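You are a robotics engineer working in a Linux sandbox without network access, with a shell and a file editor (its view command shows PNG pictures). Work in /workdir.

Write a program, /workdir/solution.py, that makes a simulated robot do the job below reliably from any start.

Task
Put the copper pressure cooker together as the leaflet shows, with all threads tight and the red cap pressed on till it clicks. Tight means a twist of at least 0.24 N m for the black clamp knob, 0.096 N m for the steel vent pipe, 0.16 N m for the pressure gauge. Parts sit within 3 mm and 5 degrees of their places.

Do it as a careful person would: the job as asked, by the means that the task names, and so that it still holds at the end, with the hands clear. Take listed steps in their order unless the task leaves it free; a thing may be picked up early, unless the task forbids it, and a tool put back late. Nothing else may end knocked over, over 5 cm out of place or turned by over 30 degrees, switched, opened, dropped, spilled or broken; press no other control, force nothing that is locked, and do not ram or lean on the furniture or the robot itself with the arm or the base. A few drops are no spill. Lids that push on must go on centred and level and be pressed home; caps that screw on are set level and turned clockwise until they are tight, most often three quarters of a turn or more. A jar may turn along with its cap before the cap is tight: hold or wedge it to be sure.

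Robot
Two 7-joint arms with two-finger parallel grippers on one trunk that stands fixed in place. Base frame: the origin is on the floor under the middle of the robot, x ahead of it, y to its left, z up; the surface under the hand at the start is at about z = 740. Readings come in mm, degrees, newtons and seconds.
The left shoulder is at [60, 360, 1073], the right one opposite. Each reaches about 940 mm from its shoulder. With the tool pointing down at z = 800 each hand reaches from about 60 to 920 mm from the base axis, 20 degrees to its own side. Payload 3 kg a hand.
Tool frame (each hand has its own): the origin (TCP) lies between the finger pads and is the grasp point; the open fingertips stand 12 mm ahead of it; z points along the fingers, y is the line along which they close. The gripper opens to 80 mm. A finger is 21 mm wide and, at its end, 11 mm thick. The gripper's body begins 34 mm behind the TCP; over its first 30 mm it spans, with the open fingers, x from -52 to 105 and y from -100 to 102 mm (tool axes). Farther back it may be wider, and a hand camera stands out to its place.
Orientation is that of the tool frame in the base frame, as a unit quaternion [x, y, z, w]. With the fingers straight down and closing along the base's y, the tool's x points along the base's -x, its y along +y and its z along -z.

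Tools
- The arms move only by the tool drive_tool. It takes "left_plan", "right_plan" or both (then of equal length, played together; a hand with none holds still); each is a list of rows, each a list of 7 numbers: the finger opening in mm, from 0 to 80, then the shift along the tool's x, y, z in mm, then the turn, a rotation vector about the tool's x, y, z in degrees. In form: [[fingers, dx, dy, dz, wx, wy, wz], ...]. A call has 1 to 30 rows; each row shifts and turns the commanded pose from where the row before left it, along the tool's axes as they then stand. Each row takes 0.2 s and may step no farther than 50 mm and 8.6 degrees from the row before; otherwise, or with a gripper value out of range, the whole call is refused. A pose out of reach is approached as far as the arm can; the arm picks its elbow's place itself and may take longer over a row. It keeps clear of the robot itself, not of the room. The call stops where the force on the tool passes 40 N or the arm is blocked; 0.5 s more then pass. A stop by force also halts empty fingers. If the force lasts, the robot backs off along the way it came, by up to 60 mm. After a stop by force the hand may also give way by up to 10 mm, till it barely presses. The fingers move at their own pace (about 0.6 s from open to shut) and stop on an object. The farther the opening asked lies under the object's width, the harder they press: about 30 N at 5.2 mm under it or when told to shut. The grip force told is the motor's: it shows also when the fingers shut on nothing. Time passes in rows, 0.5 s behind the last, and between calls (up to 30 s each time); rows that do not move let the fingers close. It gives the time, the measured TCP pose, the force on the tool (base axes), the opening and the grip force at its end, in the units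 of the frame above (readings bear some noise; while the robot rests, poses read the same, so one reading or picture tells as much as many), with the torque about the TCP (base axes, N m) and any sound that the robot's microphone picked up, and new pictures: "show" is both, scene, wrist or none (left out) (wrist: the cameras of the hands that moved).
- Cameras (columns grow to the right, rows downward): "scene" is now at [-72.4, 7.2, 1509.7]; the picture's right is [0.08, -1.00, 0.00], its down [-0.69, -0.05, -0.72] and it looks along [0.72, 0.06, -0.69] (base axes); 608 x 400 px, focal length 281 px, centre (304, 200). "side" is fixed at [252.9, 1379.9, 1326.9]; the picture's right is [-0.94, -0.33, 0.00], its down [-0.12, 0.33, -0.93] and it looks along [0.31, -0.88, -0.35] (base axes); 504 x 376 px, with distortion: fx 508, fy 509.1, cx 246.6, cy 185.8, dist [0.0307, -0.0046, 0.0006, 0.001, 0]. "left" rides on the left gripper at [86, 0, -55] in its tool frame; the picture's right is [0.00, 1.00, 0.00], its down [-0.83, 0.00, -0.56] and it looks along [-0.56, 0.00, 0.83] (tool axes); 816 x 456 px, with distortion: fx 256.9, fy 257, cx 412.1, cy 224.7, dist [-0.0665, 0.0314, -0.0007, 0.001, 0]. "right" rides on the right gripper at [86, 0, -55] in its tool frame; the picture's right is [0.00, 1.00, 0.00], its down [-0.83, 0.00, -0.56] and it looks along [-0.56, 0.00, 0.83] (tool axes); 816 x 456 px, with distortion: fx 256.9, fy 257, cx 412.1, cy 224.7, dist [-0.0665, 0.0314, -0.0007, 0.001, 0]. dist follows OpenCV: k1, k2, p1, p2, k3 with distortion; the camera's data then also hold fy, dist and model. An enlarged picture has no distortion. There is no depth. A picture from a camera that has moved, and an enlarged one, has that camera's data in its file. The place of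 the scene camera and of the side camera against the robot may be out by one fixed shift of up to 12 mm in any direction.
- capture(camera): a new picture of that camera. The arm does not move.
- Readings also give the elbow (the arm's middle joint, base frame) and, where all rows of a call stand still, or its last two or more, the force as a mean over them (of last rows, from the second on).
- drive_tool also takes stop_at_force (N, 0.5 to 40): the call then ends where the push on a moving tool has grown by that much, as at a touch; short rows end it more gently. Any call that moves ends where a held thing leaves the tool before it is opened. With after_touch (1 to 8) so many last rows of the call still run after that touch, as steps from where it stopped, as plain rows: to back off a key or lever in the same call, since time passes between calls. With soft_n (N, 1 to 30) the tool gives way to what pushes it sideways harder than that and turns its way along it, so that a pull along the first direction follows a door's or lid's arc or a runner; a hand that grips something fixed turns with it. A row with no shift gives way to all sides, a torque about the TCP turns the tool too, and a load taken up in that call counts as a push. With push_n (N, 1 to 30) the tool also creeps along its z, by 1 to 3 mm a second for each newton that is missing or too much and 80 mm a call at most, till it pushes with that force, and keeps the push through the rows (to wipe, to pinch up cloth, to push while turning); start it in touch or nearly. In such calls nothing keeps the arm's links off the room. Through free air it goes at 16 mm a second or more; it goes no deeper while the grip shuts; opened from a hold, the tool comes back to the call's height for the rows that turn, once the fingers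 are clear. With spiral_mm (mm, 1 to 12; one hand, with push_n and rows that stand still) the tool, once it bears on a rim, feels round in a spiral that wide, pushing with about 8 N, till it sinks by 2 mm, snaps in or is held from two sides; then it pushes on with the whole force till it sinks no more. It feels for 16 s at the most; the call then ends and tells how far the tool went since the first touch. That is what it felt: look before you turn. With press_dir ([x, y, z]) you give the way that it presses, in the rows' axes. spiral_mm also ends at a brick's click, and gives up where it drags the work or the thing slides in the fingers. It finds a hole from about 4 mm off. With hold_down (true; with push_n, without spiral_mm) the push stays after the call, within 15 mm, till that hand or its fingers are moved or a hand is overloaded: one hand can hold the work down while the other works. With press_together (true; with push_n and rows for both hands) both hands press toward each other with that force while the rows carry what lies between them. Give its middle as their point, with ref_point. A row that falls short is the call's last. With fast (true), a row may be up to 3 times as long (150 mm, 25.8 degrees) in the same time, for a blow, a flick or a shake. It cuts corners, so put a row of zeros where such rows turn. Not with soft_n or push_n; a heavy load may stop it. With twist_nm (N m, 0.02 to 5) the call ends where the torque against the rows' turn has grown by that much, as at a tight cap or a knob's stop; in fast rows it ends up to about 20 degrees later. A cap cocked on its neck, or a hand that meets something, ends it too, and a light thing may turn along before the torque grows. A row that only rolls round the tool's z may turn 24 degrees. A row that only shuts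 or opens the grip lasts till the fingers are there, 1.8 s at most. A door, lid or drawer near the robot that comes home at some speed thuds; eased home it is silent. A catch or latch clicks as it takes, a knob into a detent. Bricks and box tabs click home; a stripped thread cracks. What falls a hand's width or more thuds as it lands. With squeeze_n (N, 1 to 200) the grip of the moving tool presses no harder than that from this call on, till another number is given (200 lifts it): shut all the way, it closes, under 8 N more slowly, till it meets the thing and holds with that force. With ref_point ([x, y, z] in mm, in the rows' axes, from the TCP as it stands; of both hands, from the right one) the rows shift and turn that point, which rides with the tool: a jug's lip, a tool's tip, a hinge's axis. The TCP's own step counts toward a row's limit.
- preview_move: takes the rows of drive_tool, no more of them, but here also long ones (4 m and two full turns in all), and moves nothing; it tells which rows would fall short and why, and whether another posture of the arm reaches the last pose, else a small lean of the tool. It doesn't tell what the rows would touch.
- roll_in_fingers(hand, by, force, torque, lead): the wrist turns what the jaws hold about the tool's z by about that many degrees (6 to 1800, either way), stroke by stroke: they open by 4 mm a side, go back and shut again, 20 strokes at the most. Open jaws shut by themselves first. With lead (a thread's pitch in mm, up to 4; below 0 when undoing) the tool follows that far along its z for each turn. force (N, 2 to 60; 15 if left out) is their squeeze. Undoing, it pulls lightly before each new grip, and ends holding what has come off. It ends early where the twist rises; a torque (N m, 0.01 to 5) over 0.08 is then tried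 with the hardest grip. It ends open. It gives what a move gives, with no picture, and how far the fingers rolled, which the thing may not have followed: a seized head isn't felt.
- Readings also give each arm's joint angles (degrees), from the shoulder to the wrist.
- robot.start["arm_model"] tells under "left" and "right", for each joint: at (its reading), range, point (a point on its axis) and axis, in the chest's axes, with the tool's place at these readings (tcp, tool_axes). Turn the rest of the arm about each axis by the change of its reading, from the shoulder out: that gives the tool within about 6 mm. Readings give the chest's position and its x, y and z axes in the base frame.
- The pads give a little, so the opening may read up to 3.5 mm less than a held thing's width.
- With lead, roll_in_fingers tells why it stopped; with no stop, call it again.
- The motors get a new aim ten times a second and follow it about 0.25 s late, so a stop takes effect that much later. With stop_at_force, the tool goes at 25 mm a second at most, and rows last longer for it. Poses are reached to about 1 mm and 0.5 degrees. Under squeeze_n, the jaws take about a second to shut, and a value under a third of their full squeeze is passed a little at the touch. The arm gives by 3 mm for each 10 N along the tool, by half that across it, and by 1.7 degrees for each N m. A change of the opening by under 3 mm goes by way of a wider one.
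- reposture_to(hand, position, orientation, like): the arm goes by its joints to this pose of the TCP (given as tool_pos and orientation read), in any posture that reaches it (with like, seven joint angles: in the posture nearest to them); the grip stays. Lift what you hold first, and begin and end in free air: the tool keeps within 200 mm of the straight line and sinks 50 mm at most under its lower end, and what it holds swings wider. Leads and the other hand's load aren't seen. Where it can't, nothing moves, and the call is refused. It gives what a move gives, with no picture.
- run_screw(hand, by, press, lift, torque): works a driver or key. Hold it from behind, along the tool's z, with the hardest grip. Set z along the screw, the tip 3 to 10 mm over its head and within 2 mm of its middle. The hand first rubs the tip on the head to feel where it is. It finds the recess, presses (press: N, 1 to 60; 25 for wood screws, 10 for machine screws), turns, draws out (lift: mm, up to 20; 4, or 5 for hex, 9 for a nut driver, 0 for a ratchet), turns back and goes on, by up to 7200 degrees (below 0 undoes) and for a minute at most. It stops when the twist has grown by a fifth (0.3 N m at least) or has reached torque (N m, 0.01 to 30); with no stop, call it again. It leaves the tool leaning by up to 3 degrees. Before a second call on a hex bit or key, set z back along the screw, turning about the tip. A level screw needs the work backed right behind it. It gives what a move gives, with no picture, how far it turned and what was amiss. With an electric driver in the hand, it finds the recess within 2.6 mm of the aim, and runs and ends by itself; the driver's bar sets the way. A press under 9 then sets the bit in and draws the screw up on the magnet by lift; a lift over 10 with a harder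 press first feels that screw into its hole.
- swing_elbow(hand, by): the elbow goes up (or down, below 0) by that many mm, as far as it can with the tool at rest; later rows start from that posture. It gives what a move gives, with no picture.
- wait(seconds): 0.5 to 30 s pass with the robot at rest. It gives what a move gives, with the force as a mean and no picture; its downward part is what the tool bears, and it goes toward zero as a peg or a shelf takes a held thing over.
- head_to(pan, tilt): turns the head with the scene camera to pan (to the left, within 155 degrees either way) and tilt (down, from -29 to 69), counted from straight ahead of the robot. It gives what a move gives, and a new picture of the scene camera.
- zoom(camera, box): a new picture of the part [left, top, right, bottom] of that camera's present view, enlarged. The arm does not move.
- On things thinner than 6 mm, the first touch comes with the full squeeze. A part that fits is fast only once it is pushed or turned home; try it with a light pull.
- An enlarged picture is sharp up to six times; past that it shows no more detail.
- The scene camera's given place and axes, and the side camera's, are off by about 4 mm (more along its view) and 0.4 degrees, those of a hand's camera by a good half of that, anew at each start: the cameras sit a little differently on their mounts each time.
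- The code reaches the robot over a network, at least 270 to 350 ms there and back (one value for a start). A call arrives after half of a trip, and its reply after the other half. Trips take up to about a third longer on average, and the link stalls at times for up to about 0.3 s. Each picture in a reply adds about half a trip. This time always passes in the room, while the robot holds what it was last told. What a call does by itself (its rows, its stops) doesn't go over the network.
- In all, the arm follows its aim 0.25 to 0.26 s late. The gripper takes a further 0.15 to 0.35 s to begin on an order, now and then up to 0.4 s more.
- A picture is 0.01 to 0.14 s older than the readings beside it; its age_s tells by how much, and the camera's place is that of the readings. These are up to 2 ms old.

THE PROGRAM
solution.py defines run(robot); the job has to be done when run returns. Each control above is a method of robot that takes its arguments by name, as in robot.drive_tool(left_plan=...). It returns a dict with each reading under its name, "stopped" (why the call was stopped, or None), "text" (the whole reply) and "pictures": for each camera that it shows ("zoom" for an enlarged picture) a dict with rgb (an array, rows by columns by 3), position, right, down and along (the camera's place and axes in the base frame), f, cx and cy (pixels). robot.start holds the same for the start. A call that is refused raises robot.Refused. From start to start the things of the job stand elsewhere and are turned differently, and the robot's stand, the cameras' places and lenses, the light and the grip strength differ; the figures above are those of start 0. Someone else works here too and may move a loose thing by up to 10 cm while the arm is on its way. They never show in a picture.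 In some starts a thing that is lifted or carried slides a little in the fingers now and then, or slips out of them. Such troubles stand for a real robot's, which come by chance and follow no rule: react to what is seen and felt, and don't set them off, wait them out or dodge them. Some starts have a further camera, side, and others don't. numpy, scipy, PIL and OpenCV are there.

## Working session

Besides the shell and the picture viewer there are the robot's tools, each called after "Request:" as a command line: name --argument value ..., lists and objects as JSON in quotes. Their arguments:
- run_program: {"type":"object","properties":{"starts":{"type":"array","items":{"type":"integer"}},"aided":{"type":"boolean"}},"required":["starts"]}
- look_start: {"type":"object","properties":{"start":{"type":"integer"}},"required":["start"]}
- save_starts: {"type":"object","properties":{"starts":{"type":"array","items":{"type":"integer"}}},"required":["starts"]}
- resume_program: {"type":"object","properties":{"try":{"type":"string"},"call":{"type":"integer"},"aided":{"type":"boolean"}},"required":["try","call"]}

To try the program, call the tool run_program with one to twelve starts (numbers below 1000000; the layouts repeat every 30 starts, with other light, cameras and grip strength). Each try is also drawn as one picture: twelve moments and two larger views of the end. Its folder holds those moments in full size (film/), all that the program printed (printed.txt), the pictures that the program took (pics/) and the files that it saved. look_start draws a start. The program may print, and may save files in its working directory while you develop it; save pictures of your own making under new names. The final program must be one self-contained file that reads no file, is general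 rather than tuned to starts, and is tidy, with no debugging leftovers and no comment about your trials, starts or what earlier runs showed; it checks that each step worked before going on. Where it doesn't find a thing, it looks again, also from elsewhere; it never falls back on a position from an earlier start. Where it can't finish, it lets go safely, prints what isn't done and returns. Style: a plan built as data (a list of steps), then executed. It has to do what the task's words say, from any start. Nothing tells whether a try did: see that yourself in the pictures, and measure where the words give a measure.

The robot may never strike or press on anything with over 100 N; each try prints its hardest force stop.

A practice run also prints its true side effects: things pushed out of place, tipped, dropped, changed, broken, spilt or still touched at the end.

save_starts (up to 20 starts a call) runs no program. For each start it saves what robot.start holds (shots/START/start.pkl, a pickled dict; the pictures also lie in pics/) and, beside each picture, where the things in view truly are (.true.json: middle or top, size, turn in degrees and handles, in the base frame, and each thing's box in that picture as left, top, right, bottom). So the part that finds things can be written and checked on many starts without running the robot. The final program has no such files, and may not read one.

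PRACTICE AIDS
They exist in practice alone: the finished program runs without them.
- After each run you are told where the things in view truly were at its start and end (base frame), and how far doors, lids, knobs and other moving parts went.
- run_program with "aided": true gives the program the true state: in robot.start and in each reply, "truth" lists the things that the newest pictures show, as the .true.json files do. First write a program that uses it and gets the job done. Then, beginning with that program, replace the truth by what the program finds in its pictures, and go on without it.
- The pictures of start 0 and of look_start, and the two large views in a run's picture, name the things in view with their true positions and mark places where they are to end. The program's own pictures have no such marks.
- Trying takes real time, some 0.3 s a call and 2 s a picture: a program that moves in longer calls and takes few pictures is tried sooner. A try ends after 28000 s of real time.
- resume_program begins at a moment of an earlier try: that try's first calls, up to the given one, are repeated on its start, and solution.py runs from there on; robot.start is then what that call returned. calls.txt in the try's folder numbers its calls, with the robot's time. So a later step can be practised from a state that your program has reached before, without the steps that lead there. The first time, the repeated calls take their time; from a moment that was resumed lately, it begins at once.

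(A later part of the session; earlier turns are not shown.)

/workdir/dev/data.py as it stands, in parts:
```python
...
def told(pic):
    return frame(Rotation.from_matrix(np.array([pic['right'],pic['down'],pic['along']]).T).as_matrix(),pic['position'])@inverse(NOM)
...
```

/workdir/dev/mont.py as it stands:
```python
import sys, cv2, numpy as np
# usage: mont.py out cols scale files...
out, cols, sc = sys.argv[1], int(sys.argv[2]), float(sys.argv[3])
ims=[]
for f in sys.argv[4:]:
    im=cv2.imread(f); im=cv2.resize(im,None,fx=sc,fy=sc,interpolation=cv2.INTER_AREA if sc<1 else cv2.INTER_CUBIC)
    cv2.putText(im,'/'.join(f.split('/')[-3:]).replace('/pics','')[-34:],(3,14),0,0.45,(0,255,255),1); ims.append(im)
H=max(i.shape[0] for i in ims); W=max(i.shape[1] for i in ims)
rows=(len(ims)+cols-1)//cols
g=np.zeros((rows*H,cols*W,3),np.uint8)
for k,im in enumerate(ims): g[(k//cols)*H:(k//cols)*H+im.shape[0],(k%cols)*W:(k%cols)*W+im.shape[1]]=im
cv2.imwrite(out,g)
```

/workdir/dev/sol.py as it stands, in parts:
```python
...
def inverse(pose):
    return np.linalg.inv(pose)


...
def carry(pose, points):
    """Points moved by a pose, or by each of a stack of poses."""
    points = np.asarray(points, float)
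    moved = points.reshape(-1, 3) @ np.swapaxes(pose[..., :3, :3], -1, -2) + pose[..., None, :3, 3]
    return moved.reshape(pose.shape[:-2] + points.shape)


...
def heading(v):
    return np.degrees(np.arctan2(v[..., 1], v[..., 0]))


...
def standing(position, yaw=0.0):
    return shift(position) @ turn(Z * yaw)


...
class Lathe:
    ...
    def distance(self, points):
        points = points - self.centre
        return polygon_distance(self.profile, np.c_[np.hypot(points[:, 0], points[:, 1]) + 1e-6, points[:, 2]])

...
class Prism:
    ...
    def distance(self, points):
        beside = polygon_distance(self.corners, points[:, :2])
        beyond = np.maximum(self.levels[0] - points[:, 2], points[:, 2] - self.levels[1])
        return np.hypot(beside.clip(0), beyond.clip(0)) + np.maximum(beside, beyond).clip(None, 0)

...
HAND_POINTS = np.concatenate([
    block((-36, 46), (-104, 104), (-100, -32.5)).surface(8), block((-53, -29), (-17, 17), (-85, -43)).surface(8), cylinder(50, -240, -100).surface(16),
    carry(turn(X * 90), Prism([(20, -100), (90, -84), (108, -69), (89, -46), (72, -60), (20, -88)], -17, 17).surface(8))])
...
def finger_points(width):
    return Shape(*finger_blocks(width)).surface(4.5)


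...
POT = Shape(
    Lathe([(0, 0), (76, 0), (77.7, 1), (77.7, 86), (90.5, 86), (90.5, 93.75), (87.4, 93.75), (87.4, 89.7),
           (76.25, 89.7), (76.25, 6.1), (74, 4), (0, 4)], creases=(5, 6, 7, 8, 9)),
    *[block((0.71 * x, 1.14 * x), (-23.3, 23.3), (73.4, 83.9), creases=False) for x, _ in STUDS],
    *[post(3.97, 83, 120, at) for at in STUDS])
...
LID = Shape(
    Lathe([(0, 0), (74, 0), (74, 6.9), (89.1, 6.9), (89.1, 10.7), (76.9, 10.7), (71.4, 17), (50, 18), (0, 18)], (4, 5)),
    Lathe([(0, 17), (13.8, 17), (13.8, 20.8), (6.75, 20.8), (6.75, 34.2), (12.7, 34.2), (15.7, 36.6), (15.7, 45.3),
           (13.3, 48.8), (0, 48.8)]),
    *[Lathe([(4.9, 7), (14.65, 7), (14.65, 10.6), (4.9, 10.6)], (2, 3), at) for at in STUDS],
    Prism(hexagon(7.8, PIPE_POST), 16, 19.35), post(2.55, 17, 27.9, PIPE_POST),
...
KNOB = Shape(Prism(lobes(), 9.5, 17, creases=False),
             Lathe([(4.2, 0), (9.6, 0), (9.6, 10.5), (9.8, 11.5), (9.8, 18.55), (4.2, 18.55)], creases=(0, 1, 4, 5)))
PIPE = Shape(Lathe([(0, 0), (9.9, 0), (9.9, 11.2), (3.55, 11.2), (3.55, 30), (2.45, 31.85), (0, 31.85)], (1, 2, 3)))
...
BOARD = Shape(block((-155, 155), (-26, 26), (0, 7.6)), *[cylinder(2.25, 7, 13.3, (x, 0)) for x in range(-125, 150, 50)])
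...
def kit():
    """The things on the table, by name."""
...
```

```bash
cd /workdir && sed -n 10,125p runs/025_start0/log.txt | cut -c1-170
```

```text
[76s c31 cpu37]   id [585. 370. 740.] first knob [583.6 365.6 739.9] T0.0 y55.2 mid [583.6 365.6 749.1] s0.79 tone 0.3
[94s c35 cpu46]   id [737.5 507.5 740. ] second knob [731.8 498.8 740.3] T0.0 y-6.0 mid [731.8 498.8 749.5] s0.76 tone 0.3
[112s c39 cpu52]   id [597.5 115.  747.6] weight [593.7 118.7 747.7] T0.0 y0.0 mid [593.7 118.7 760.5] s0.82 tone 0.6
[125s c43 cpu57]   id [577.5 255.  747.6] cap [575.7 254.7 761.3] T179.5 y-180.0 mid [575.8 254.7 753.3] s0.78 tone 0.0
[136s c47 cpu61]   id [597.5 197.5 747.6] vent pipe [596.7 198.  747.6] T0.0 y-0.0 mid [596.7 198.  763.5] s0.65 tone 0.8
[148s c51 cpu64]   id [600.   17.5 747.6] gauge [593.1  20.7 748.2] T0.0 y-0.0 mid [593.1  20.7 771.2] s0.69 tone 0.1
[148s c51 cpu64] MOUNT trivet
[148s c51 cpu73]   move trivet l0/0d36(13) w24 at [739.4 145.6 744.8]
[164s c53 cpu73]   track trivet [851.6 349.1 739.9] T0.1 y42.6 d[ 1.2  0.1 -0.2] r[-0.1  0.1 -0.2] s0.63
[168s c55 cpu74]   track trivet [851.8 349.2 739.4] T0.1 y42.6 d[ 0.2  0.1 -0.5] r[-0.1 -0.1 -0.1] s0.65
[175s c58 cpu74]   lower 12.0 touch=False F[-0.2  0.1  0.2] [850.3 348.7 763.9]
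[182s c63 cpu74]   hold trivet  d[-1.  -0.1 -0. ] r[0.1 0.4 0. ] s0.56 w23.7
[186s c66 cpu74]   track pot [739.8 146.  739.8] T0.4 y-90.1 d[ 0.4  0.2 -0.2] r[ 0.1  0.  -0.1] s0.65
[186s c67 cpu74]   hold trivet  d[ 0.5 -0.  -0.4] r[ 0.7 -0.1  0.3] s0.56 w23.7
[191s c70 cpu75]   track pot [739.8 146.  740.1] T0.3 y-90.0 d[-0.  -0.   0.3] r[ 0. -0.  0.] s0.63
[191s c71 cpu75]   hold trivet  d[ 0.1  0.  -0.1] r[ 0.  -0.1  0. ] s0.68 w23.7
[206s c76 cpu75]   lower 56.8 touch=False F[-0.6  0.2 -0.6] load [741.  146.4 780.5] T0.4 y0.0
[206s c76 cpu75]   set_on [-0.6  1.  40.3] T0.1 y90.1 F [-0.6  0.2 -0.6]
[218s c84 cpu77]   track pot [740.2 146.2 739.6] T0.3 y-89.9 d[ 0.2  0.1 -0.5] r[ 0.1 -0.3  0.2] s0.59
[218s c84 cpu77]   track trivet [740.9 145.8 744.8] T0.7 y0.5 d[ 0.6 -0.2  0. ] r[-0.9 -0.4  0.4] s0.61
[218s c84 cpu77]   INSPECTED trivet [ 0.7 -0.2  0.6] [ 1.   0.2 -0.4]
[218s c84 cpu77] MOUNT insert
[218s c84 cpu79]   move insert r35/35(5) w19.7 at [690. -72. 740.]
[232s c87 cpu79]   track insert [882.8 -62.7 740. ] T0.1 y0.0 d[-0.1 -0.   0.1] r[0.3 0.1 0. ] s0.69
[236s c89 cpu79]   track insert [882.9 -62.7 740.1] T0.1 y0.0 d[0.1 0.1 0.1] r[-0.1  0.  -0. ] s0.68
[242s c91 cpu79]   lower 12.0 touch=False F[-0.2  0.   0.1] [880.2 -64.1 798.8]
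[248s c96 cpu80]   hold insert  d[0.2 0.4 0.1] r[-0.   0.2  0. ] s0.70 w18.8
[252s c98 cpu80]   hold insert  d[-0.1  0.   0.1] r[-0.  -0.   0.1] s0.66 w18.8
[257s c100 cpu80]   lower 18.0 touch=True F[0.2 0.7 0.1] load [690.  -72.7 739.7] T0.0 y-0.0
[261s c102 cpu80]   move insert l0/0(0) w19.7 at [740.2 146.1 760.9]
[271s c105 cpu81]   track insert [690.1 -72.7 740.4] T0.2 y-0.0 d[0.1 0.1 0.7] r[-0.2 -0.   0. ] s0.59
[276s c107 cpu81]   track insert [690.1 -72.7 740.4] T0.3 y-0.1 d[0.  0.1 0.1] r[-0.1  0.1 -0. ] s0.59
[281s c109 cpu81]   lower 12.0 touch=False F[0.2 1.  0.6] [689.7 -72.5 799.2]
[285s c112 cpu82]   hold insert  d[ 0.3 -0.3  0.3] r[-0.   0.2  0. ] s0.50 w18.8
[290s c115 cpu82]   track pot [740.  145.8 739.8] T0.2 y-89.8 d[-0.1 -0.2  0.3] r[-0.1  0.1  0.1] s0.78
[290s c116 cpu82]   hold insert  d[ 0. -0. -0.] r[-0.  -0.1  0. ] s0.58 w18.8
[295s c119 cpu83]   track pot [739.8 145.6 740.1] T0.3 y-89.7 d[ 0.  -0.1  0.2] r[-0.1  0.1  0. ] s0.77
[295s c120 cpu83]   hold insert  d[-0. -0.  0.] r[ 0. -0.  0.] s0.57 w18.8
[311s c125 cpu83]   lower 79.4 touch=True F[ 0.3 -0.3 -0.2] load [741.  145.  761.1] T0.1 y14.8
[311s c125 cpu83]   set_on [ 0.6  1.  21. ] T0.3 y104.6 F [ 0.3 -0.3 -0.2]
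[323s c133 cpu85]   track pot [740.  145.8 739.9] T0.3 y-89.7 d[ 0.1  0.2 -0.2] r[-0.1  0.   0. ] s0.63
[323s c133 cpu85]   track insert [741.  145.  761.5] T0.3 y14.8 d[ 0.8 -0.6  0.1] r[-0.3 -0.4  0. ] s0.63
[323s c133 cpu85]   INSPECTED insert [ 0.8 -0.6  0.3] [ 0.2  0.4 -0. ]
[323s c133 cpu85] MOUNT ring
[323s c133 cpu87]   move ring l0/0d2(2) w9 at [740.4 145.8 829.7]
[328s c134 cpu87]    ! swing_elbow ['left hand out of reach, approached as far as the arm can: row 1']
[333s c136 cpu87]   track ring [751.6 482.8 739.9] T0.1 y0.0 d[ 0.2 -0.3  0.5] r[-0.2 -0.1  0. ] s0.70
[337s c138 cpu87]   track ring [751.6 482.8 740. ] T0.1 y0.0 d[ 0.  -0.1  0.1] r[-0. -0.  0.] s0.70
[343s c140 cpu87]   lower 12.0 touch=False F[ 0.1  0.2 -0.7] [793.8 552.8 755.9]
[349s c145 cpu87]   hold ring  d[ 0.8  0.  -0.1] r[ 0.3 -0.3  0. ] s0.71 w8.0
[354s c148 cpu88]   track pot [739.8 145.7 739.7] T0.4 y-90.1 d[-0.1 -0.2 -0.1] r[ 0.1  0.1 -0.4] s0.59
[354s c149 cpu88]   hold ring  d[-0.  -0.   0.1] r[-0.2  0.  -0. ] s0.72 w8.0
[359s c152 cpu89]   track pot [739.6 145.6 739.6] T0.4 y-90.1 d[-0.1 -0.  -0.1] r[-0.1  0.1  0. ] s0.57
[359s c153 cpu89]   hold ring  d[-0.1  0.1  0.1] r[ 0.1 -0.   0. ] s0.72 w8.0
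[371s c159 cpu89]   lower 5.9 touch=False F[ 0.  -0.6 -0.4] load [739.  146.3 831.3] T0.6 y-29.7
[371s c159 cpu89]   set_on [-0.7 -1.3 91.7] T0.2 y60.4 F [ 0.  -0.6 -0.4]
[382s c167 cpu90]   track pot [739.7 145.2 740.3] T0.4 y-89.9 d[ 0.1 -0.3  0.6] r[-0.2 -0.   0.2] s0.59
[382s c167 cpu91]   track ring [739.3 146.7 830.7] T0.6 y-29.5 d[-1.2  1.5  1.3] r[ 0.6 -0.1 -0. ] s0.73
[382s c167 cpu91]   INSPECTED ring [-1.1  1.2  0.7] [-0.7  0.1  0. ]
[382s c167 cpu91] MOUNT lid
[382s c167 cpu95]   move lid r16/16(3) w31.4 at [740.4 145.5 834.3]
[398s c170 cpu96]   track lid [ 701.2 -266.   739.9] T0.1 y127.1 d[ 0.2 -0.1  0.2] r[0.  0.1 0. ] s0.91
[402s c172 cpu96]   track lid [ 701.1 -266.   740. ] T0.1 y127.1 d[-0.  0.  0.] r[0. 0. 0.] s0.89
[410s c175 cpu96]   lower 12.0 touch=False F[0.5 0.5 0.4] [ 701.4 -266.4  783.9]
[415s c179 cpu97]   hold lid  d[-0.  -0.2 -0.1] r[-0. -0.  0.] s0.76 w31.4
[422s c182 cpu97]   track pot [739.7 145.2 740.3] T0.4 y-89.9 d[0. 0. 0.] r[-0.  0. -0.] s0.00 FAILED
[422s c182 cpu97]   TROUBLE the pot is not where it was
[422s c182 cpu97] RECOVER 
[438s c185 cpu98]   lower 50.0 touch=True F[-0.8  0.6 -3.6] load [ 700.7 -268.1  740. ] T0.3 y127.1
[461s c197 cpu98]    ! swing_elbow ['left hand out of reach, approached as far as the arm can: row 1']
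[473s c205 cpu99]   large pot [739.4 144.9 740.3] T0.5 y-90.2
[473s c205 cpu100]   large lid [ 700.8 -267.9  740. ] T0.1 y126.7
[473s c205 cpu100]   large board [592.9 145.5 740. ] T0.1 y90.0
[473s c205 cpu100]   large leaflet [1008.9  146.6  740.2] T0.1 y-0.0
[473s c205 cpu105] MOUNT lid
[473s c205 cpu110]   move lid r16/15(3) w31.4 at [740.2 145.3 834.3]
[492s c208 cpu110]   track lid [ 700.7 -268.   739.9] T0.1 y126.5 d[-0.1 -0.2 -0.2] r[-0.1  0.  -0.1] s0.89
[496s c210 cpu111]   track lid [ 700.7 -267.9  739.8] T0.1 y126.5 d[ 0.1  0.2 -0. ] r[-0.  0. -0.] s0.87
[509s c217 cpu111]   lower 12.0 touch=False F[ 0.4 -0.4  0. ] [ 701.6 -264.1  785.2]
[514s c221 cpu112]   hold lid  d[-0.1 -0.2 -0.3] r[-0.1 -0.   0. ] s0.75 w31.4
[522s c224 cpu113]   track pot [739.4 144.9 740.3] T0.5 y-90.2 d[0. 0. 0.] r[ 0. -0. -0.] s0.00 FAILED
[522s c224 cpu113]   TROUBLE the pot is not where it was
[522s c224 cpu113] RECOVER 
[538s c227 cpu113]   lower 50.0 touch=True F[ 0.6  0.  -3.2] load [ 700.5 -266.9  739.8] T0.2 y126.3
[560s c239 cpu113]    ! swing_elbow ['left hand out of reach, approached as far as the arm can: row 1']
[571s c247 cpu114]   large pot [739.1 145.5 739.8] T0.6 y-90.0
[571s c247 cpu116]   large lid [ 701.5 -266.8  739.7] T0.1 y126.0
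[571s c247 cpu116]   large board [593.1 145.7 739.7] T0.2 y90.0
[571s c247 cpu116]   large leaflet [1008.9  146.4  740.1] T0.0 y-0.0
[571s c247 cpu120] MOUNT lid
[571s c247 cpu125]   move lid r16/15(3) w31.4 at [740.  145.6 833.8]
[590s c250 cpu125]   track lid [ 701.3 -266.6  739.7] T0.1 y126.0 d[-0.2  0.2 -0. ] r[0.  0.1 0.1] s0.90
[595s c252 cpu126]   track lid [ 701.4 -266.6  739.7] T0.1 y126.0 d[ 0.1 -0.1  0. ] r[ 0. -0. -0.] s0.88
[607s c259 cpu126]   lower 12.0 touch=False F[ 0.2 -0.7  0.2] [ 701.9 -264.3  785.4]
[617s c267 cpu126]   hold lid  d[ 0.1  0.1 -0.3] r[-0.2 -0.   0.1] s0.76 w31.3
[625s c270 cpu127]   track pot [738.9 145.3 739.8] T0.6 y-89.9 d[-0.1 -0.2 -0. ] r[ 0.  -0.   0.1] s0.80
[625s c271 cpu127]   hold lid  d[ 0.   0.1 -0. ] r[ 0.1 -0.1  0.1] s0.82 w31.3
[630s c274 cpu128]   track pot [739.3 145.2 739.7] T0.6 y-89.7 d[ 0.5  0.  -0. ] r[-0.1  0.   0.2] s0.85
[630s c275 cpu128]   hold lid  d[-0.  0.  0.] r[ 0.  0. -0.] s0.81 w31.3
[643s c279 cpu128]   lower 26.0 touch=True F[ 1.   0.1 -3.2] load [739.4 144.3 834.2] T0.7 y-89.7
[643s c279 cpu128]   set_on [ 1.1 -1.  94.4] T0.1 y0.1 F [ 1.   0.1 -3.2]
[657s c284 cpu128]    ! swing_elbow ['left hand out of reach, approached as far as the arm can: row 1']
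[666s c290 cpu129]   track pot [739.7 145.7 739.8] T0.5 y-90.0 d[0.3 0.4 0.1] r[ 0.1 -0.1 -0.2] s0.57
[666s c290 cpu130]   track lid [739.7 144.4 834. ] T0.3 y-90.0 d[-1.2 -1.5  0.2] r[ 0.1 -0.3 -0. ] s0.71
[666s c290 cpu130]   INSPECTED lid [-0.9 -1.4  0.2] [-0.1  0.1  0. ]
[666s c290 cpu130] MOUNT first knob
[666s c290 cpu130]   move first knob l0/0s165(1) w35.8 at [740.7 255.7 853.2]
[670s c291 cpu130]    ! swing_elbow ['left hand out of reach, approached as far as the arm can: row 1']
[674s c293 cpu131]   track first knob [583.7 365.6 740.2] T0.0 y54.8 d[ 0.1 -0.   0.3] r[ 0.   0.  -0.4] s0.77
[678s c295 cpu131]   track first knob [583.6 365.7 740.3] T0.1 y55.1 d[-0.   0.1  0.2] r[0.  0.1 0.3] s0.81
[689s c301 cpu131]   lower 12.0 touch=False F[ 0.1 -0.3  0.1] [582.8 366.5 762. ]
[695s c305 cpu132]   hold first knob  d[-0.1  0.5 -0. ] r[-0.1 -0.4  0.3] s0.85 w33.9
[698s c308 cpu132]   track pot [739.6 145.7 739.6] T0.5 y-90.0 d[-0.2 -0.1 -0.2] r[ 0.1 -0.  -0. ] s0.56
[698s c309 cpu132]   hold first knob  d[-0.1  0.   0. ] r[-0.1 -0.1 -0.1] s0.84 w33.9
[704s c312 cpu133]   track pot [739.7 145.7 739.6] T0.5 y-89.9 d[ 0.1 -0.   0. ] r[-0.   0.   0.1] s0.56
[704s c313 cpu134]   hold first knob  d[ 0.   0.  -0.1] r[ 0.   0.1 -0. ] s0.85 w33.9
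```

```bash
cd /workdir && sed -n 126,330p runs/025_start0/log.txt | grep -v -E "large|swing_elbow" | sed -E 's/ cpu[0-9]+//; s/(first|second) knob/K/; s/ r\[[^]]*\]//' | cut -c1-130 | head -150
```

```text
[713s c316]   lower 13.4 touch=True F[ 0.7 -1.5 -0.3] load [740.6 256.3 852.7] T0.1 y75.2
[715s c317]   wind 119 T0.021 F[-0.2  1.1  4.4] w34.1 gf29.9 off[ 1.3 -0.4 19.1]
[715s c317]   set_on [-110.2    1.2  112.5] T0.5 y45.8 F [-0.2  1.1  4.4]
[727s c325]   track pot [739.8 145.8 739.4] T0.6 y-90.6 d[ 0.2  0.3 -0.2] s0.54
[727s c325]   track K [742.  256.6 852.2] T0.6 y-44.2 d[ 0.1  0.8 -0.9] s0.83
[727s c325]   INSPECTED K [-0.1  0.6 -0.5] [-0.5  0.9  0. ]
[727s c325] SCREW K
[727s c325]   visit K l1s240(3) w35.8 at [741.9 255.9 844. ]
[738s c327]   track K [741.9 256.  852.4] T0.4 y-44.1 d[-0.1 -0.6  0.2] s0.86
[742s c329]   track K [741.9 256.  852.2] T0.1 y-44.1 d[ 0.   0.1 -0.2] s0.88
[748s c331]   lower 12.0 touch=False F[0.  0.2 0.6] [741.9 256.5 870. ]
[754s c334]   wind 239 T-0.010 F[-0.7  2.1 -0.1] w35.2 gf11.9 off[ 0.   0.3 19.3]
[760s c338]   track K [742.1 256.3 851.1] T0.2 y-42.2 d[ 0.2  0.3 -0.3] s0.82
[768s c341]   wind 239 T-0.068 F[-2.3 -2.7  1. ] w34.9 gf14.3 off[-0.4  0.4 18. ]
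[773s c345]   track K [742.  256.7 850.2] T0.3 y-40.9 d[-0.1  0.3 -0.1] s0.85
[782s c349]   wind 239 T-0.040 F[-1.8  2.4  0.6] w35.2 gf14.3 off[-0.1  0.2 18.9]
[787s c353]   track K [742.4 256.6 849.6] T0.2 y-39.2 d[0.4 0.  0.3] s0.84
[800s c360]   wind 239 T-0.009 F[-0.1  2.4  2. ] w34.8 gf14.3 off[ 0.6 -0.3 18.9]
[805s c364]   track K [743.6 256.5 848.6] T0.5 y-38.0 d[ 1.2 -0.2 -0.2] s0.82
[818s c371]   wind 239 T-0.021 F[-2.5  3.3  2.5] w34.5 gf14.4 off[-0.  -0.5 18.9]
[823s c375]   track K [742.9 256.2 847.9] T0.2 y-36.9 d[-0.7 -0.3  0.2] s0.79
[832s c379]   wind 239 T-0.049 F[ 0.9 -2.7  0.2] w34.9 gf14.1 off[-0.5 -0.1 18.7]
[838s c383]   track K [741.9 256.2 846.9] T0.1 y-34.9 d[-1.1  0.1 -0.2] s0.82
[847s c387]   wind 239 T-0.020 F[ 0.7  0.6 -0.6] w34.5 gf14.6 off[ 0.   0.6 19.2]
[852s c391]   track K [741.8 256.8 846.4] T0.7 y-31.9 d[-0.   0.6  0.3] s0.77
[859s c394]   wind 78 T-0.030 F[0.5 0.  0. ] w34.2 gf14.6 off[-0.5  0.2 18.9]
[863s c398]   track K [741.5 257.2 846. ] T0.1 y-49.0 d[-0.3  0.4 -0.1] s0.82
[868s c400] MOUNT K
[868s c400]   move K l0/1s165(1) w35.8 at [739.4  36.5 852.9]
[872s c402]   track K [731.6 498.8 740.4] T0.1 y-5.9 d[-0.2 -0.   0.2] s0.81
[877s c404]   track K [731.6 498.9 740.8] T0.2 y-6.1 d[-0.1  0.1  0.3] s0.82
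[889s c411]   lower 12.0 touch=False F[-0.6  0.3 -0.3] [730.7 499.1 760.3]
[894s c415]   hold K  d[ 0.3  0.3 -0.5] s0.89 w35.0
[901s c418]   track pot [739.5 147.2 739.3] T0.5 y-90.2 d[ 0.2  0.7 -0.2] s0.43
[901s c419]   hold K  d[-0.  0.  0.] s0.88 w35.0
[906s c422]   track pot [740.  147.2 739.1] T0.5 y-90.3 d[ 0.4 -0.1 -0.1] s0.52
[906s c423]   hold K  d[-0.  0.  0.] s0.88 w35.0
[920s c430]   lower 13.1 touch=True F[ 0.2 -0.4  0. ] load [740.2  37.1 859.1] T0.8 y-15.5
[922s c431]   wind 119 T-0.019 F[ 1.5 -0.3  4.4] w35.0 gf29.4 off[ 0.8 -0.6 13.4]
[922s c431]   set_on [110.2   0.2 114.6] T1.2 y-44.3 F [ 1.5 -0.3  4.4]
[936s c440]   track pot [739.1 147.2 739.1] T0.5 y-89.5 d[-0.9  0.  -0. ] s0.51
[936s c440]   track K [740.7  37.4 852.6] T1.8 y-135.1 d[-0.5  0.2  0.4] s0.72
[936s c440]   INSPECTED K [-0.5  0.3  0.5] [-1.4  1.2  0. ]
[936s c440] SCREW K
[936s c440]   visit K l1s240(5) w35.8 at [740.9  36.9 843.4]
[949s c442]   track K [740.6  37.1 852.3] T1.6 y-134.6 d[-0.  -0.3 -0.3] s0.86
[954s c444]   track K [740.8  37.1 851.8] T1.4 y-134.5 d[ 0.1  0.  -0.5] s0.83
[960s c447]   lower 12.0 touch=False F[0.2 0.3 0.7] [740.8  36.  877. ]
[968s c451]   wind 239 T-0.011 F[-3.8  0.4  3.7] w34.3 gf11.5 off[-0.2 -0.3 23.2]
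[974s c455]   track K [740.8  36.7 851.3] T0.5 y-133.1 d[ 0.1 -0.3  0.3] s0.85
[987s c462]   wind 239 T-0.040 F[-3.5  0.1  2.2] w34.5 gf11.8 off[ 1.   0.1 24.2]
[992s c466]   track K [742.3  36.6 850.4] T0.2 y-132.6 d[ 1.5 -0.  -0. ] s0.86
[1003s c472]   wind 239 T0.070 F[-1.6 -1.8  0.8] w34.4 gf15.1 off[-0.1 -0.  22.8]
[1009s c476]   track K [742.4  36.7 849.8] T0.7 y-131.8 d[0.1 0.  0.2] s0.87
[1021s c483]   wind 239 T0.010 F[0.4 1.6 0.6] w34.4 gf14.6 off[-0.1 -0.3 23.2]
[1026s c487]   track K [742.5  36.5 849. ] T0.3 y-131.4 d[ 0.1 -0.1  0. ] s0.85
[1034s c490]   wind 239 T-0.030 F[-3.5 -0.3  0.8] w34.7 gf14.7 off[-0.6 -0.  23.7]
[1039s c494]   track K [742.2  36.6 848. ] T0.2 y-131.3 d[-0.3  0.  -0.2] s0.84
[1052s c501]   wind 239 T-0.051 F[-0.1  0.8  0.3] w34.3 gf14.1 off[-0.9 -0.4 23. ]
[1057s c505]   track K [741.7  36.2 847.1] T0.1 y-131.2 d[-0.5 -0.4 -0.1] s0.82
[1068s c511]   wind 239 T0.020 F[-0.4  0.7 -0.3] w34.5 gf14.2 off[-0.5  0.1 23.7]
[1074s c515]   track K [741.3  36.5 846.2] T0.3 y-131.0 d[-0.4  0.2 -0. ] s0.82
[1083s c519]   wind 228 T-0.070 F[ 0.5 -0.1  0. ] w34.4 gf14.3 off[-1.9 -0.5 23.2]
[1092s c523]   track K [739.3  36.4 845.5] T0.3 y-119.7 d[-2.  -0.   0.1] s0.83
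[1101s c529] SCREW K
[1101s c529]   visit K l1s240(3) w35.8 at [737.7 255.9 844.2]
[1107s c531]   track K [740.9 255.9 846.3] T0.1 y-49.2 d[ 3.  -1.1  0.3] s0.85
[1112s c533]   track K [740.9 256.  846.1] T0.2 y-49.3 d[-0.   0.1 -0.2] s0.90
[1121s c538]   lower 12.0 touch=False F[0.3 0.2 0.5] [741.2 256.3 865.5]
[1126s c540]   wind 239 T-0.009 F[-2.1 -0.4  1.9] w35.2 gf14.2 off[ 1.3  0.5 18.8]
[1132s c544]   track K [742.6 256.5 845.2] T0.1 y-48.3 d[ 1.6  0.5 -0. ] s0.82
[1140s c548]   wind 111 T0.101 F[ 1.  -1.8  0.4] w35.1 gf14.5 off[-0.8  0.2 19.5]
[1144s c552]   track K [742.1 256.8 844.8] T0.3 y-38.9 d[-0.5  0.2 -0. ] s0.80
[1160s c564]   torque sq23.2 gf18.5 goal 0.323 turned 2220 0.07 0.09 0.05 0.14 0.09 0.14 0.08 0.16 0.20 0.24 0.27 F [ 0.6 -2.3 -0.
[1164s c568]   track K [742.2 257.1 844.9] T0.8 y-14.2 d[0.  0.3 0.1] s0.84
[1171s c572]   torque sq27.4 gf30.3 goal 0.323 turned 2220 0.36 0.33 F [-0.3 -0.2 -0.8]
[1184s c580]   track pot [740.8 145.7 739.1] T0.4 y-91.1 d[-1.3 -0.6  0. ] s0.36
[1184s c580]   track K [743.3 256.7 844.7] T0.7 y-21.3 d[-0.6  0.4 -0.1] s0.84
[1184s c580]   INSPECTED K [-0.2  1.3  0.7] [ 0.7 -0.  -0. ]
[1184s c580] SCREW K
[1184s c580]   visit K l0s240(5) w35.8 at [739.4  35.5 843.6]
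[1197s c582]   track K [737.9  36.9 846. ] T0.2 y-120.4 d[-1.6  1.   0.5] s0.85
[1202s c584]   track K [737.9  36.9 845.8] T0.1 y-120.3 d[ 0.   0.1 -0.2] s0.89
[1210s c588]   lower 12.0 touch=False F[0.  0.4 0. ] [738.6  37.4 870.8]
[1221s c595]   wind 200 T0.037 F[ 0.9 -2.7  1.6] w34.7 gf13.7 off[ 0.9  0.6 23.3]
[1226s c599]   track K [737.2  37.  845.1] T0.1 y-120.9 d[-0.7  0.  -0.1] s0.81
[1236s c606]   torque sq23.2 gf18.5 goal 0.323 turned 2220 0.19 0.07 0.04 0.34 0.35 F [ 0.2 -1.7  0. ]
[1247s c614]   track pot [740.5 146.5 739.2] T0.3 y-91.7 d[ 1.9 -0.1  0.1] s0.50
[1247s c614]   track K [737.3  36.7 845.2] T0.4 y-124.4 d[-0.5 -0.1  0.1] s0.83
[1247s c614]   INSPECTED K [-0.4  0.1  1.3] [-0.3  0.1  0. ]
[1247s c614] SCREW K
[1247s c614]   visit K l0s240(3) w35.8 at [744.4 256.5 843.9]
[1258s c616]   track K [743.2 256.4 845.1] T0.7 y-21.8 d[-1.  -1.   0.3] s0.83
[1263s c618]   track K [743.3 256.5 844.6] T0.7 y-21.6 d[ 0.1  0.  -0.4] s0.86
[1270s c621]   lower 12.0 touch=False F[-0.6 -0.4  0.1] [742.3 256.3 863.6]
[1280s c629]   torque sq23.2 gf18.6 goal 0.323 turned 2220 0.28 0.26 0.15 0.07 0.36 0.36 F [ 1.4 -2.7 -0.1]
[1293s c637]   track pot [739.7 146.5 739.4] T0.3 y-92.5 d[0.2 0.9 0.2] s0.54
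[1293s c637]   track K [744.5 257.2 844.8] T0.7 y-22.9 d[-0.4 -0.3  0.2] s0.68
[1293s c637]   INSPECTED K [-0.6  0.8  0.7] [-0.1 -0.3  0. ]
[1293s c637] MOUNT vent pipe
[1293s c637]   move vent pipe l0/0s165(2) w19.8 at [711.2 189.9 857.2]
[1300s c639]   track vent pipe [596.9 197.9 747.6] T0.1 y0.0 d[ 0.2 -0.1  0. ] s0.69
[1304s c641]   track vent pipe [596.8 197.9 748. ] T0.0 y0.0 d[-0.1  0.   0.4] s0.70
[1315s c647]   lower 12.0 touch=False F[-6.5  4.5  5.3] [596.6 198.7 765.1]
[1325s c655]   hold vent pipe  d[ 0.1 -0.7 -0. ] s0.80 w17.7
[1329s c658]   track lid [742.2 143.5 833.8] T0.2 y-92.2 d[ 2.5 -1.7 -0.2] s0.63
[1329s c659]   hold vent pipe  d[-0.3 -0.   0.3] s0.80 w17.7
[1334s c662]   track lid [742.3 143.5 833.7] T0.1 y-92.1 d[ 0.1  0.  -0.1] s0.56
[1334s c663]   hold vent pipe  d[ 0.2 -0.  -0.2] s0.77 w17.7
[1348s c670]   lower 11.4 touch=True F[ 0.6  1.1 -0.4] load [713.3 187.8 857.1] T0.2 y12.1
[1350s c671]   wind 119 T-0.000 F[-6.3  3.4  4.4] w17.3 gf29.5 off[ 0.2 -0.1 13.8]
[1350s c671]   set_on [-43.3 -31.   22.8] T2.3 y-14.4 F [-6.3  3.4  4.4]
[1364s c680]   track lid [742.3 143.7 833.7] T0.2 y-91.9 d[-0.   0.2  0. ] s0.72
[1364s c680]   track vent pipe [713.5 188.2 856.4] T0.1 y-106.3 d[ 0.2  0.1 -0.4] s0.70
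[1364s c680]   INSPECTED vent pipe [ 0.1  0.1 -0.4] [ 0.   0.2 -0. ]
[1364s c680] SCREW vent pipe
[1364s c680]   visit vent pipe l0s240(5) w19.8 at [713.4 188.2 853.6]
[1375s c682]   track vent pipe [714.2 188.3 856.3] T0.1 y-106.3 d[ 0.6  0.  -0.1] s0.72
[1379s c684]   track vent pipe [714.3 188.5 856. ] T0.1 y-106.3 d[ 0.   0.2 -0.3] s0.69
[1387s c688]   lower 12.0 touch=False F[-2.8  0.   5.1] [713.3 187.1 878.8]
[1394s c691]   wind 239 T-0.023 F[-3.7  4.8  0.3] w18.1 gf11.2 off[ 0.  -0.9 21.3]
[1400s c695]   track vent pipe [715.7 187.8 855.9] T0.2 y-106.3 d[ 1.5 -0.7  0.6] s0.73
[1411s c701]   wind 239 T-0.051 F[-0.4  0.2  0.4] w18.0 gf11.3 off[-0.5 -1.2 18.2]
[1416s c705]   track vent pipe [716.6 186.7 856.1] T0.6 y-106.1 d[ 0.8 -1.2  0.8] s0.59
[1424s c708]   wind 239 T-0.030 F[ 1.4 -1.6  0.8] w17.9 gf11.1 off[ 0.3 -0.1 17.8]
[1429s c712]   track vent pipe [719.4 187.2 854.4] T1.0 y-106.0 d[ 2.8  0.4 -1. ] s0.58
[1442s c719]   wind 239 T-0.010 F[ 0.1 -2.   0.1] w18.2 gf11.3 off[-0.1 -1.3 19. ]
[1447s c723]   track vent pipe [720.2 186.  854.2] T1.0 y-106.1 d[ 0.7 -1.2  0.5] s0.61
[1454s c727]   wind 25 T-0.030 F[ 0.4 -0.3  0.3] w18.1 gf10.5 off[ 0.1  0.2 19.2]
[1458s c731]   track vent pipe [720.4 186.3 854.1] T0.7 y-105.9 d[ 0.3  0.4 -0.1] s0.72
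[1467s c737]   torque sq21.6 gf15.9 goal 0.150 turned 1100 0.03 0.08 0.02 0.02 -0.01 F [ 1.  -2.2  0.8]
[1471s c741]   track vent pipe [720.9 186.5 853.7] T0.4 y-106.1 d[ 0.5  0.3 -0.4] s0.78
[1481s c746]   wind 239 T-0.001 F[ 1.1  1.  -0.5] w19.2 gf11.7 off[ 0.   0.5 18.9]
[1486s c750]   track vent pipe [721.8 186.9 854.2] T0.2 y-106.2 d[1.  0.4 0.6] s0.66
[1507s c765]   torque sq21.6 gf17.2 goal 0.150 turned 1339 0.10 0.14 0.20 0.13 0.12 0.11 0.02 0.04 -0.03 F [ 1.  -4.1 -3.1]
[1511s c769]   track vent pipe [721.6 187.3 853.8] T0.5 y-106.1 d[-0.3  0.3 -0.4] s0.76
[1519s c772]   wind 239 T-0.030 F[ 0.6 -0.1 -0.5] w18.5 gf12.9 off[-1.1 -0.3 19.1]
[1524s c776]   track vent pipe [722.5 187.2 853.9] T0.3 y-106.3 d[ 0.9 -0.   0.2] s0.58
[1544s c791]   torque sq21.6 gf18.9 goal 0.150 turned 1578 0.07 0.11 0.20 0.15 0.12 0.15 0.04 0.03 0.04 F [ 0.9 -1.   0.2]
[1547s c795]   track vent pipe [722.3 186.7 854.6] T0.5 y-106.2 d[-0.2 -0.5  0.7] s0.71
[1555s c798]   wind 239 T0.037 F[-2.1  4.   0.4] w18.6 gf11.7 off[-0.8  0.1 20.6]
[1560s c802]   track vent pipe [723.9 186.8 854.3] T0.4 y-106.3 d[1.6 0.1 0.3] s0.51
[1576s c815]   torque sq21.6 gf16.8 goal 0.150 turned 1817 0.02 0.14 0.15 0.19 0.12 0.08 0.09 0.06 0.04 0.03 -0.04 F [1.4 1.1 0.3]
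[1580s c819]   track vent pipe [725.4 187.4 853.7] T0.4 y-106.2 d[ 1.6  0.6 -0.6] s0.72
[1589s c823]   wind 239 T-0.020 F[ 0.1 -0.6 -0.8] w18.4 gf11.2 off[ 0.5  0.4 19.9]
[1594s c827]   track vent pipe [726.5 188.  854.1] T0.4 y-106.3 d[1.  0.6 0.5] s0.68
[1606s c834]   torque sq21.6 gf18.3 goal 0.150 turned 2056 -0.04 0.14 0.17 0.16 F [-0.3  0.  -0.7]
[1618s c842]   track lid [753.7 140.6 833.5] T0.1 y-93.7 d[-1.5 -2.8 -0.2] s0.64
[1618s c842]   track vent pipe [727.4 186.6 853.7] T0.1 y-108.0 d[ 1.1  0.6 -0.4] s0.69
[1618s c842]   INSPECTED vent pipe [1.3 0.7 0.4] [ 0.1  0.  -0. ]
```

```bash
cd /workdir && ls runs/025_start0/*.jpg | grep -E "id_cap|d0182|d0270|d0274|d0312" ; python3 dev/mont.py v/m.png 1 0.75 runs/025_start0/d0043_id_cap.jpg runs/025_start0/d0182_track_pot.jpg runs/025_start0/d0270_track_pot.jpg
```

```text
runs/025_start0/d0043_id_cap.jpg
runs/025_start0/d0182_track_pot.jpg
runs/025_start0/d0270_track_pot.jpg
runs/025_start0/d0274_track_pot.jpg
runs/025_start0/d0312_track_pot.jpg
```

View /workdir/v/m.png

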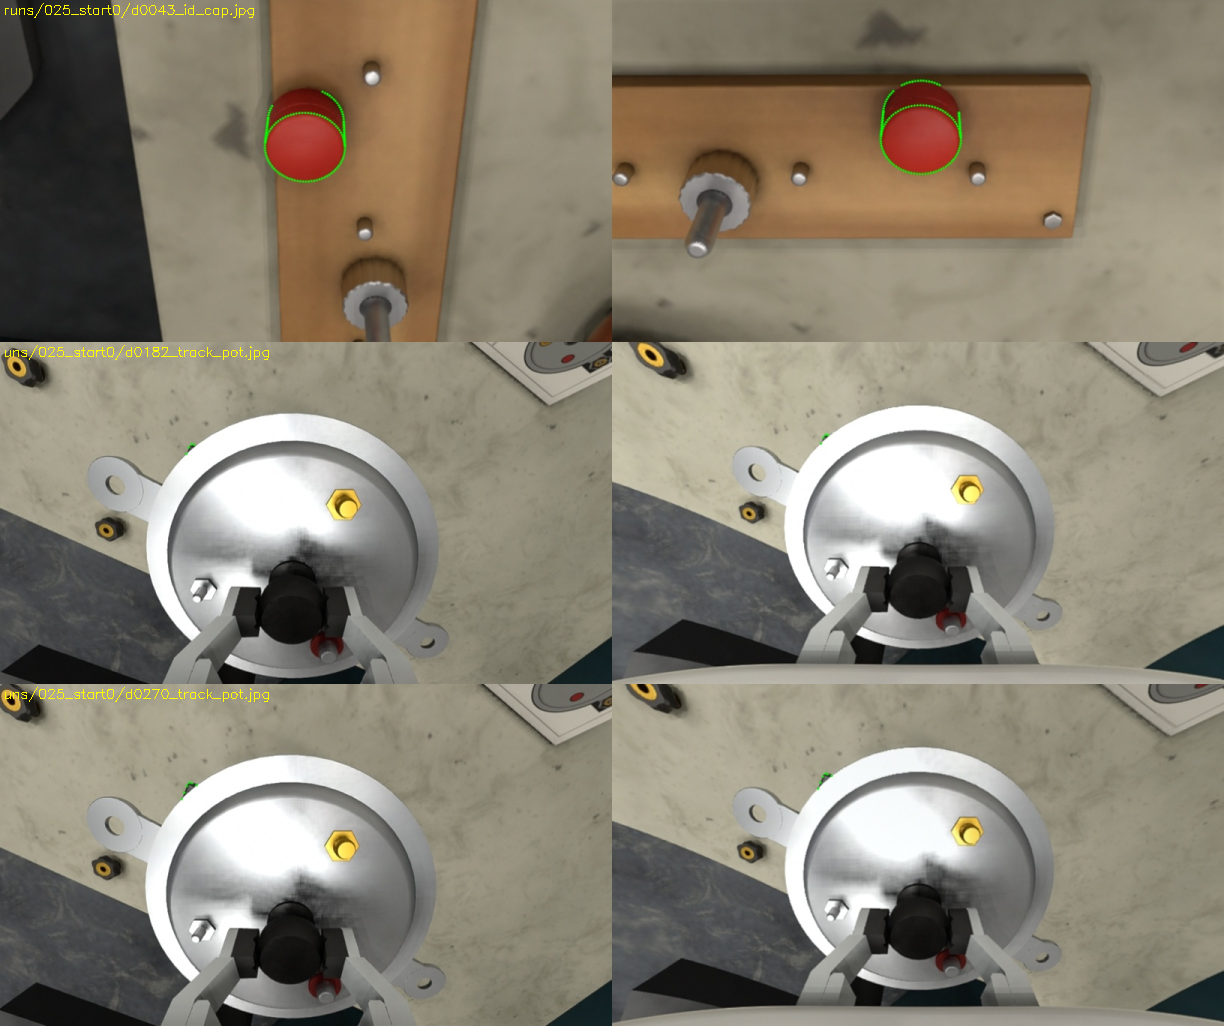

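```bash
cd /workdir && ls runs/025_start0/pics | wc -l; ls runs/025_start0/pics | sed -n '300,306p'; sed -n '640,650p;683,692p' runs/025_start0/calls.txt | cut -c1-200; python3 dev/mont.py v/m.png 1 0.6 runs/025_start0/d0641_track_vent_pipe.jpg runs/025_start0/d0684_track_vent_pipe.jpg runs/025_start0/d0695_track_vent_pipe.jpg; python3 - <<'E'
import cv2
a=cv2.imread('/workdir/v/m.png'); b=cv2.imread('/workdir/runs/025_start0/d0274_track_pot.jpg')[:,1632:]; b=cv2.resize(b,(a.shape[1],int(456*a.shape[1]/1632)))
import numpy as np; cv2.imwrite('/workdir/v/m.png',np.vstack([a,b]))
E
```

```text
554
463_zoom.png
464_left.json
464_left.png
465_zoom.json
465_zoom.png
479_zoom.json
479_zoom.png
640 1304.3 s drive_tool
641 1304.7 s zoom
642 1307.6 s drive_tool
643 1308.8 s drive_tool
644 1310.1 s drive_tool
645 1311.4 s drive_tool
646 1312.7 s drive_tool
647 1314.9 s drive_tool
648 1316.2 s drive_tool
649 1317.4 s drive_tool
650 1318.7 s drive_tool
683 1379.4 s drive_tool
684 1379.8 s zoom
685 1382.7 s drive_tool
686 1383.9 s drive_tool
687 1385.2 s drive_tool
688 1387.4 s drive_tool
689 1388.9 s drive_tool
690 1391.2 s drive_tool
691 1394.2 s drive_tool
692 1396.3 s drive_tool
```

View /workdir/v/m.png

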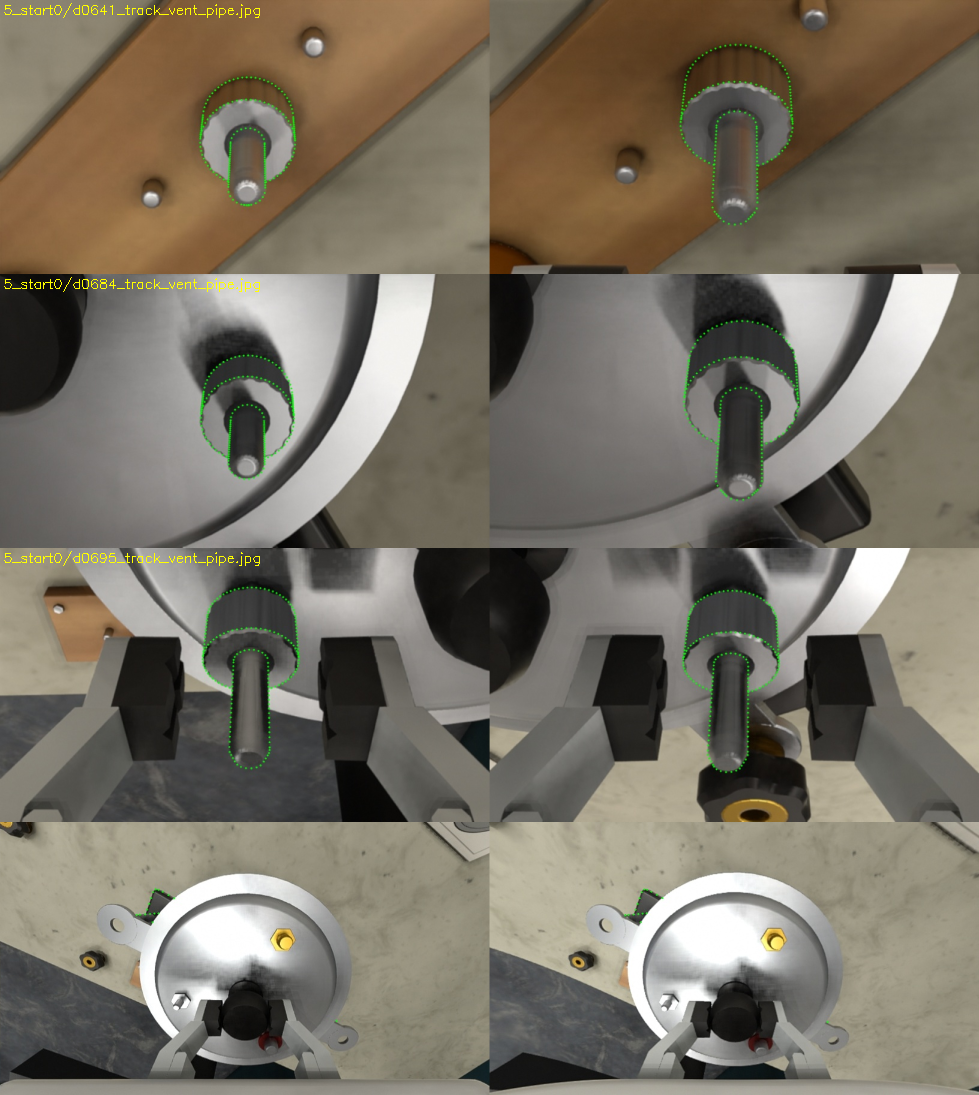

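```bash
cd /workdir/dev && cat > t1.py <<'E'
from off import *
import json
np.set_printoptions(precision=1)
def toolof(n):
    f=[x for x in glob.glob(f'/workdir/runs/025_start0/pics/{n:03d}_*.json')][0]; return told(json.load(open(f)))
K=kit(); pot=standing((740.5,146,740),-92.3)
things={'pot':(POT,pot),'lid':(LID,standing((742.3,143.6,833.8),-92)),'k1':(KNOB,standing((744.5,257,844.7))),'board':(BOARD,standing((593,145.7,740),90))}
for n,pos,name,P in ((641,(596.6,198.7,765.1),'pipe',standing((596.8,197.9,748))),(684,(713.3,187.1,878.8),'pipe',standing((714.3,188.5,856.2)))):
    T=toolof(n); T[:3,3]=pos; print('yaw x',heading(T[:3,0]))
    for what,pts in (('hand',HAND_POINTS),('fing',finger_points(28.8))):
        for nm,(sh,Q) in {**things,name:(PIPE,P)}.items():
            d=sh.distance(carry(inverse(Q)@T,pts),30); i=d.argmin()
            if d[i]<20: print('  ',what,nm,round(d[i],1),pts[i],carry(T,pts[i]))
E
python3 t1.py; sed -n 1,30p fing2.py | cut -c1-200; python3 -c "
import json;print(json.load(open('/workdir/runs/025_start0/pics/684_zoom.json')))"
```

```text
from data import *
np.set_printoptions(precision=4)
for s in range(20):
    st=pickle.load(open(f'../shots/{s}/start.pkl','rb'))
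    o=[]
    for h in ('left','right'):
        T=frame(Rotation.from_quat(st[h+'_orientation']).as_matrix(),st[h+'_tool_pos']); p=st['pictures'][h]
        d=inverse(T)@told(p); o+=[place_of(d).round(1),turn_of(d).round(2),p['f'],p['rgb'].shape]
    if s<20: print(s,*o, list(st['pictures']))
print(p['right'],p['position'])
np.set_printoptions(precision=2)
LINES={'AB':[(8.75,8.2,-4.5),(8.75,8.2,8.5)],'CD':[(8,6.9,-5.1),(-8,6.9,-5.1)],'DE':[(-8.75,0.7,-5.1),(-8.75,6,-5.1)],'FG':[(6,1,12.4),(6,7.3,12.4)],'HI':[(8.75,13,-4.5),(8.75,13,8.5)]}
L={(s,n):np.array(v,float)*[1,s,1] for s in(-1,1) for n,v in LINES.items()}
S=[]
for s in (0,1,2,3,4,17):
    D=load6(s)
    for h in ('left','right'):
        S.append((s,h,{e['tag']:e for e in D['log'] if e['hand']==h and e['width']>70}))
t=np.linspace(0,1,12)[:,None]
for it,reach in enumerate((1.2,0.8,0.6,0.5)):
  for (sd,n),ends in L.items():
    offs=[];A=[]
    for s,h,E in S:
        e=E['fingerL' if sd<0 else 'fingerR']; v=View(e['pic'],MOUNTS[s,h])
        pts=ends[0]*(1-t)+ends[1]*t+[0,sd*40,0]
        a,o,w=v.edges_near(pts,np.tile(unit(ends[1]-ends[0]),(12,1)),reach); offs.append(np.where(v.frames(pts),o,np.nan)); A.append(a)
    offs=np.array(offs); m=np.nanmedian(offs,1); rel=np.nanmedian(offs-m[:,None],0); sl=np.polyfit(t[:,0],rel,1)
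    a=np.mean(A,0); c=np.nanmean(m) if it==3 else np.nanmedian(m)
    ends[0]+=a[0]*(c+sl[1]); ends[1]+=a[-1]*(c+sl[0]+sl[1])
    if it==3: print(sd,n,ends.round(2).tolist(),m)Traceback (most recent call last):
  File "/workdir/dev/t1.py", line 9, in <module>
    T=toolof(n); T[:3,3]=pos; print('yaw x',heading(T[:3,0]))
  File "/workdir/dev/t1.py", line 5, in toolof
    f=[x for x in glob.glob(f'/workdir/runs/025_start0/pics/{n:03d}_*.json')][0]; return told(json.load(open(f)))
      ~~~~~~~~~~~~~~~~~~~~~~~~~~~~~~~~~~~~~~~~~~~~~~~~~~~~~~~~~~~~~~~~~~~~~~~^^^
IndexError: list index out of range
Traceback (most recent call last):
  File "<string>", line 2, in <module>
    import json;print(json.load(open('/workdir/runs/025_start0/pics/684_zoom.json')))
                                ~~~~^^^^^^^^^^^^^^^^^^^^^^^^^^^^^^^^^^^^^^^^^^^^^^^
FileNotFoundError: [Errno 2] No such file or directory: '/workdir/runs/025_start0/pics/684_zoom.json'
```

```bash
cd /workdir/dev && ls ../runs/025_start0/pics | awk -F_ '$1>630 && $1<700' | grep json | tr '\n' ' '; grep -n -E "zoom|capture" ../runs/025_start0/calls.txt | awk '$1+0>630 && $1+0<700' | cut -d: -f2 | tr '\n' ';'
```

```text
632_zoom.json 645_zoom.json 647_zoom.json 658_zoom.json 659_left.json 661_zoom.json 662_left.json 664_zoom.json 667_zoom.json 682_zoom.json 683_left.json 685_zoom.json 686_left.json 688_zoom.json 690_zoom.json 633 1286.2 s zoom;634 1286.8 s capture;636 1293.0 s zoom;637 1293.5 s capture;639 1300.1 s zoom;641 1304.7 s zoom;655 1325.6 s zoom;657 1329.7 s zoom;658 1330.2 s capture;659 1331.3 s zoom;661 1334.4 s zoom;662 1335.0 s capture;663 1336.4 s zoom;676 1359.0 s zoom;677 1359.5 s capture;679 1364.1 s zoom;680 1364.7 s capture;682 1375.2 s zoom;684 1379.8 s zoom;693 1396.6 s zoom;695 1400.2 s zoom;
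```

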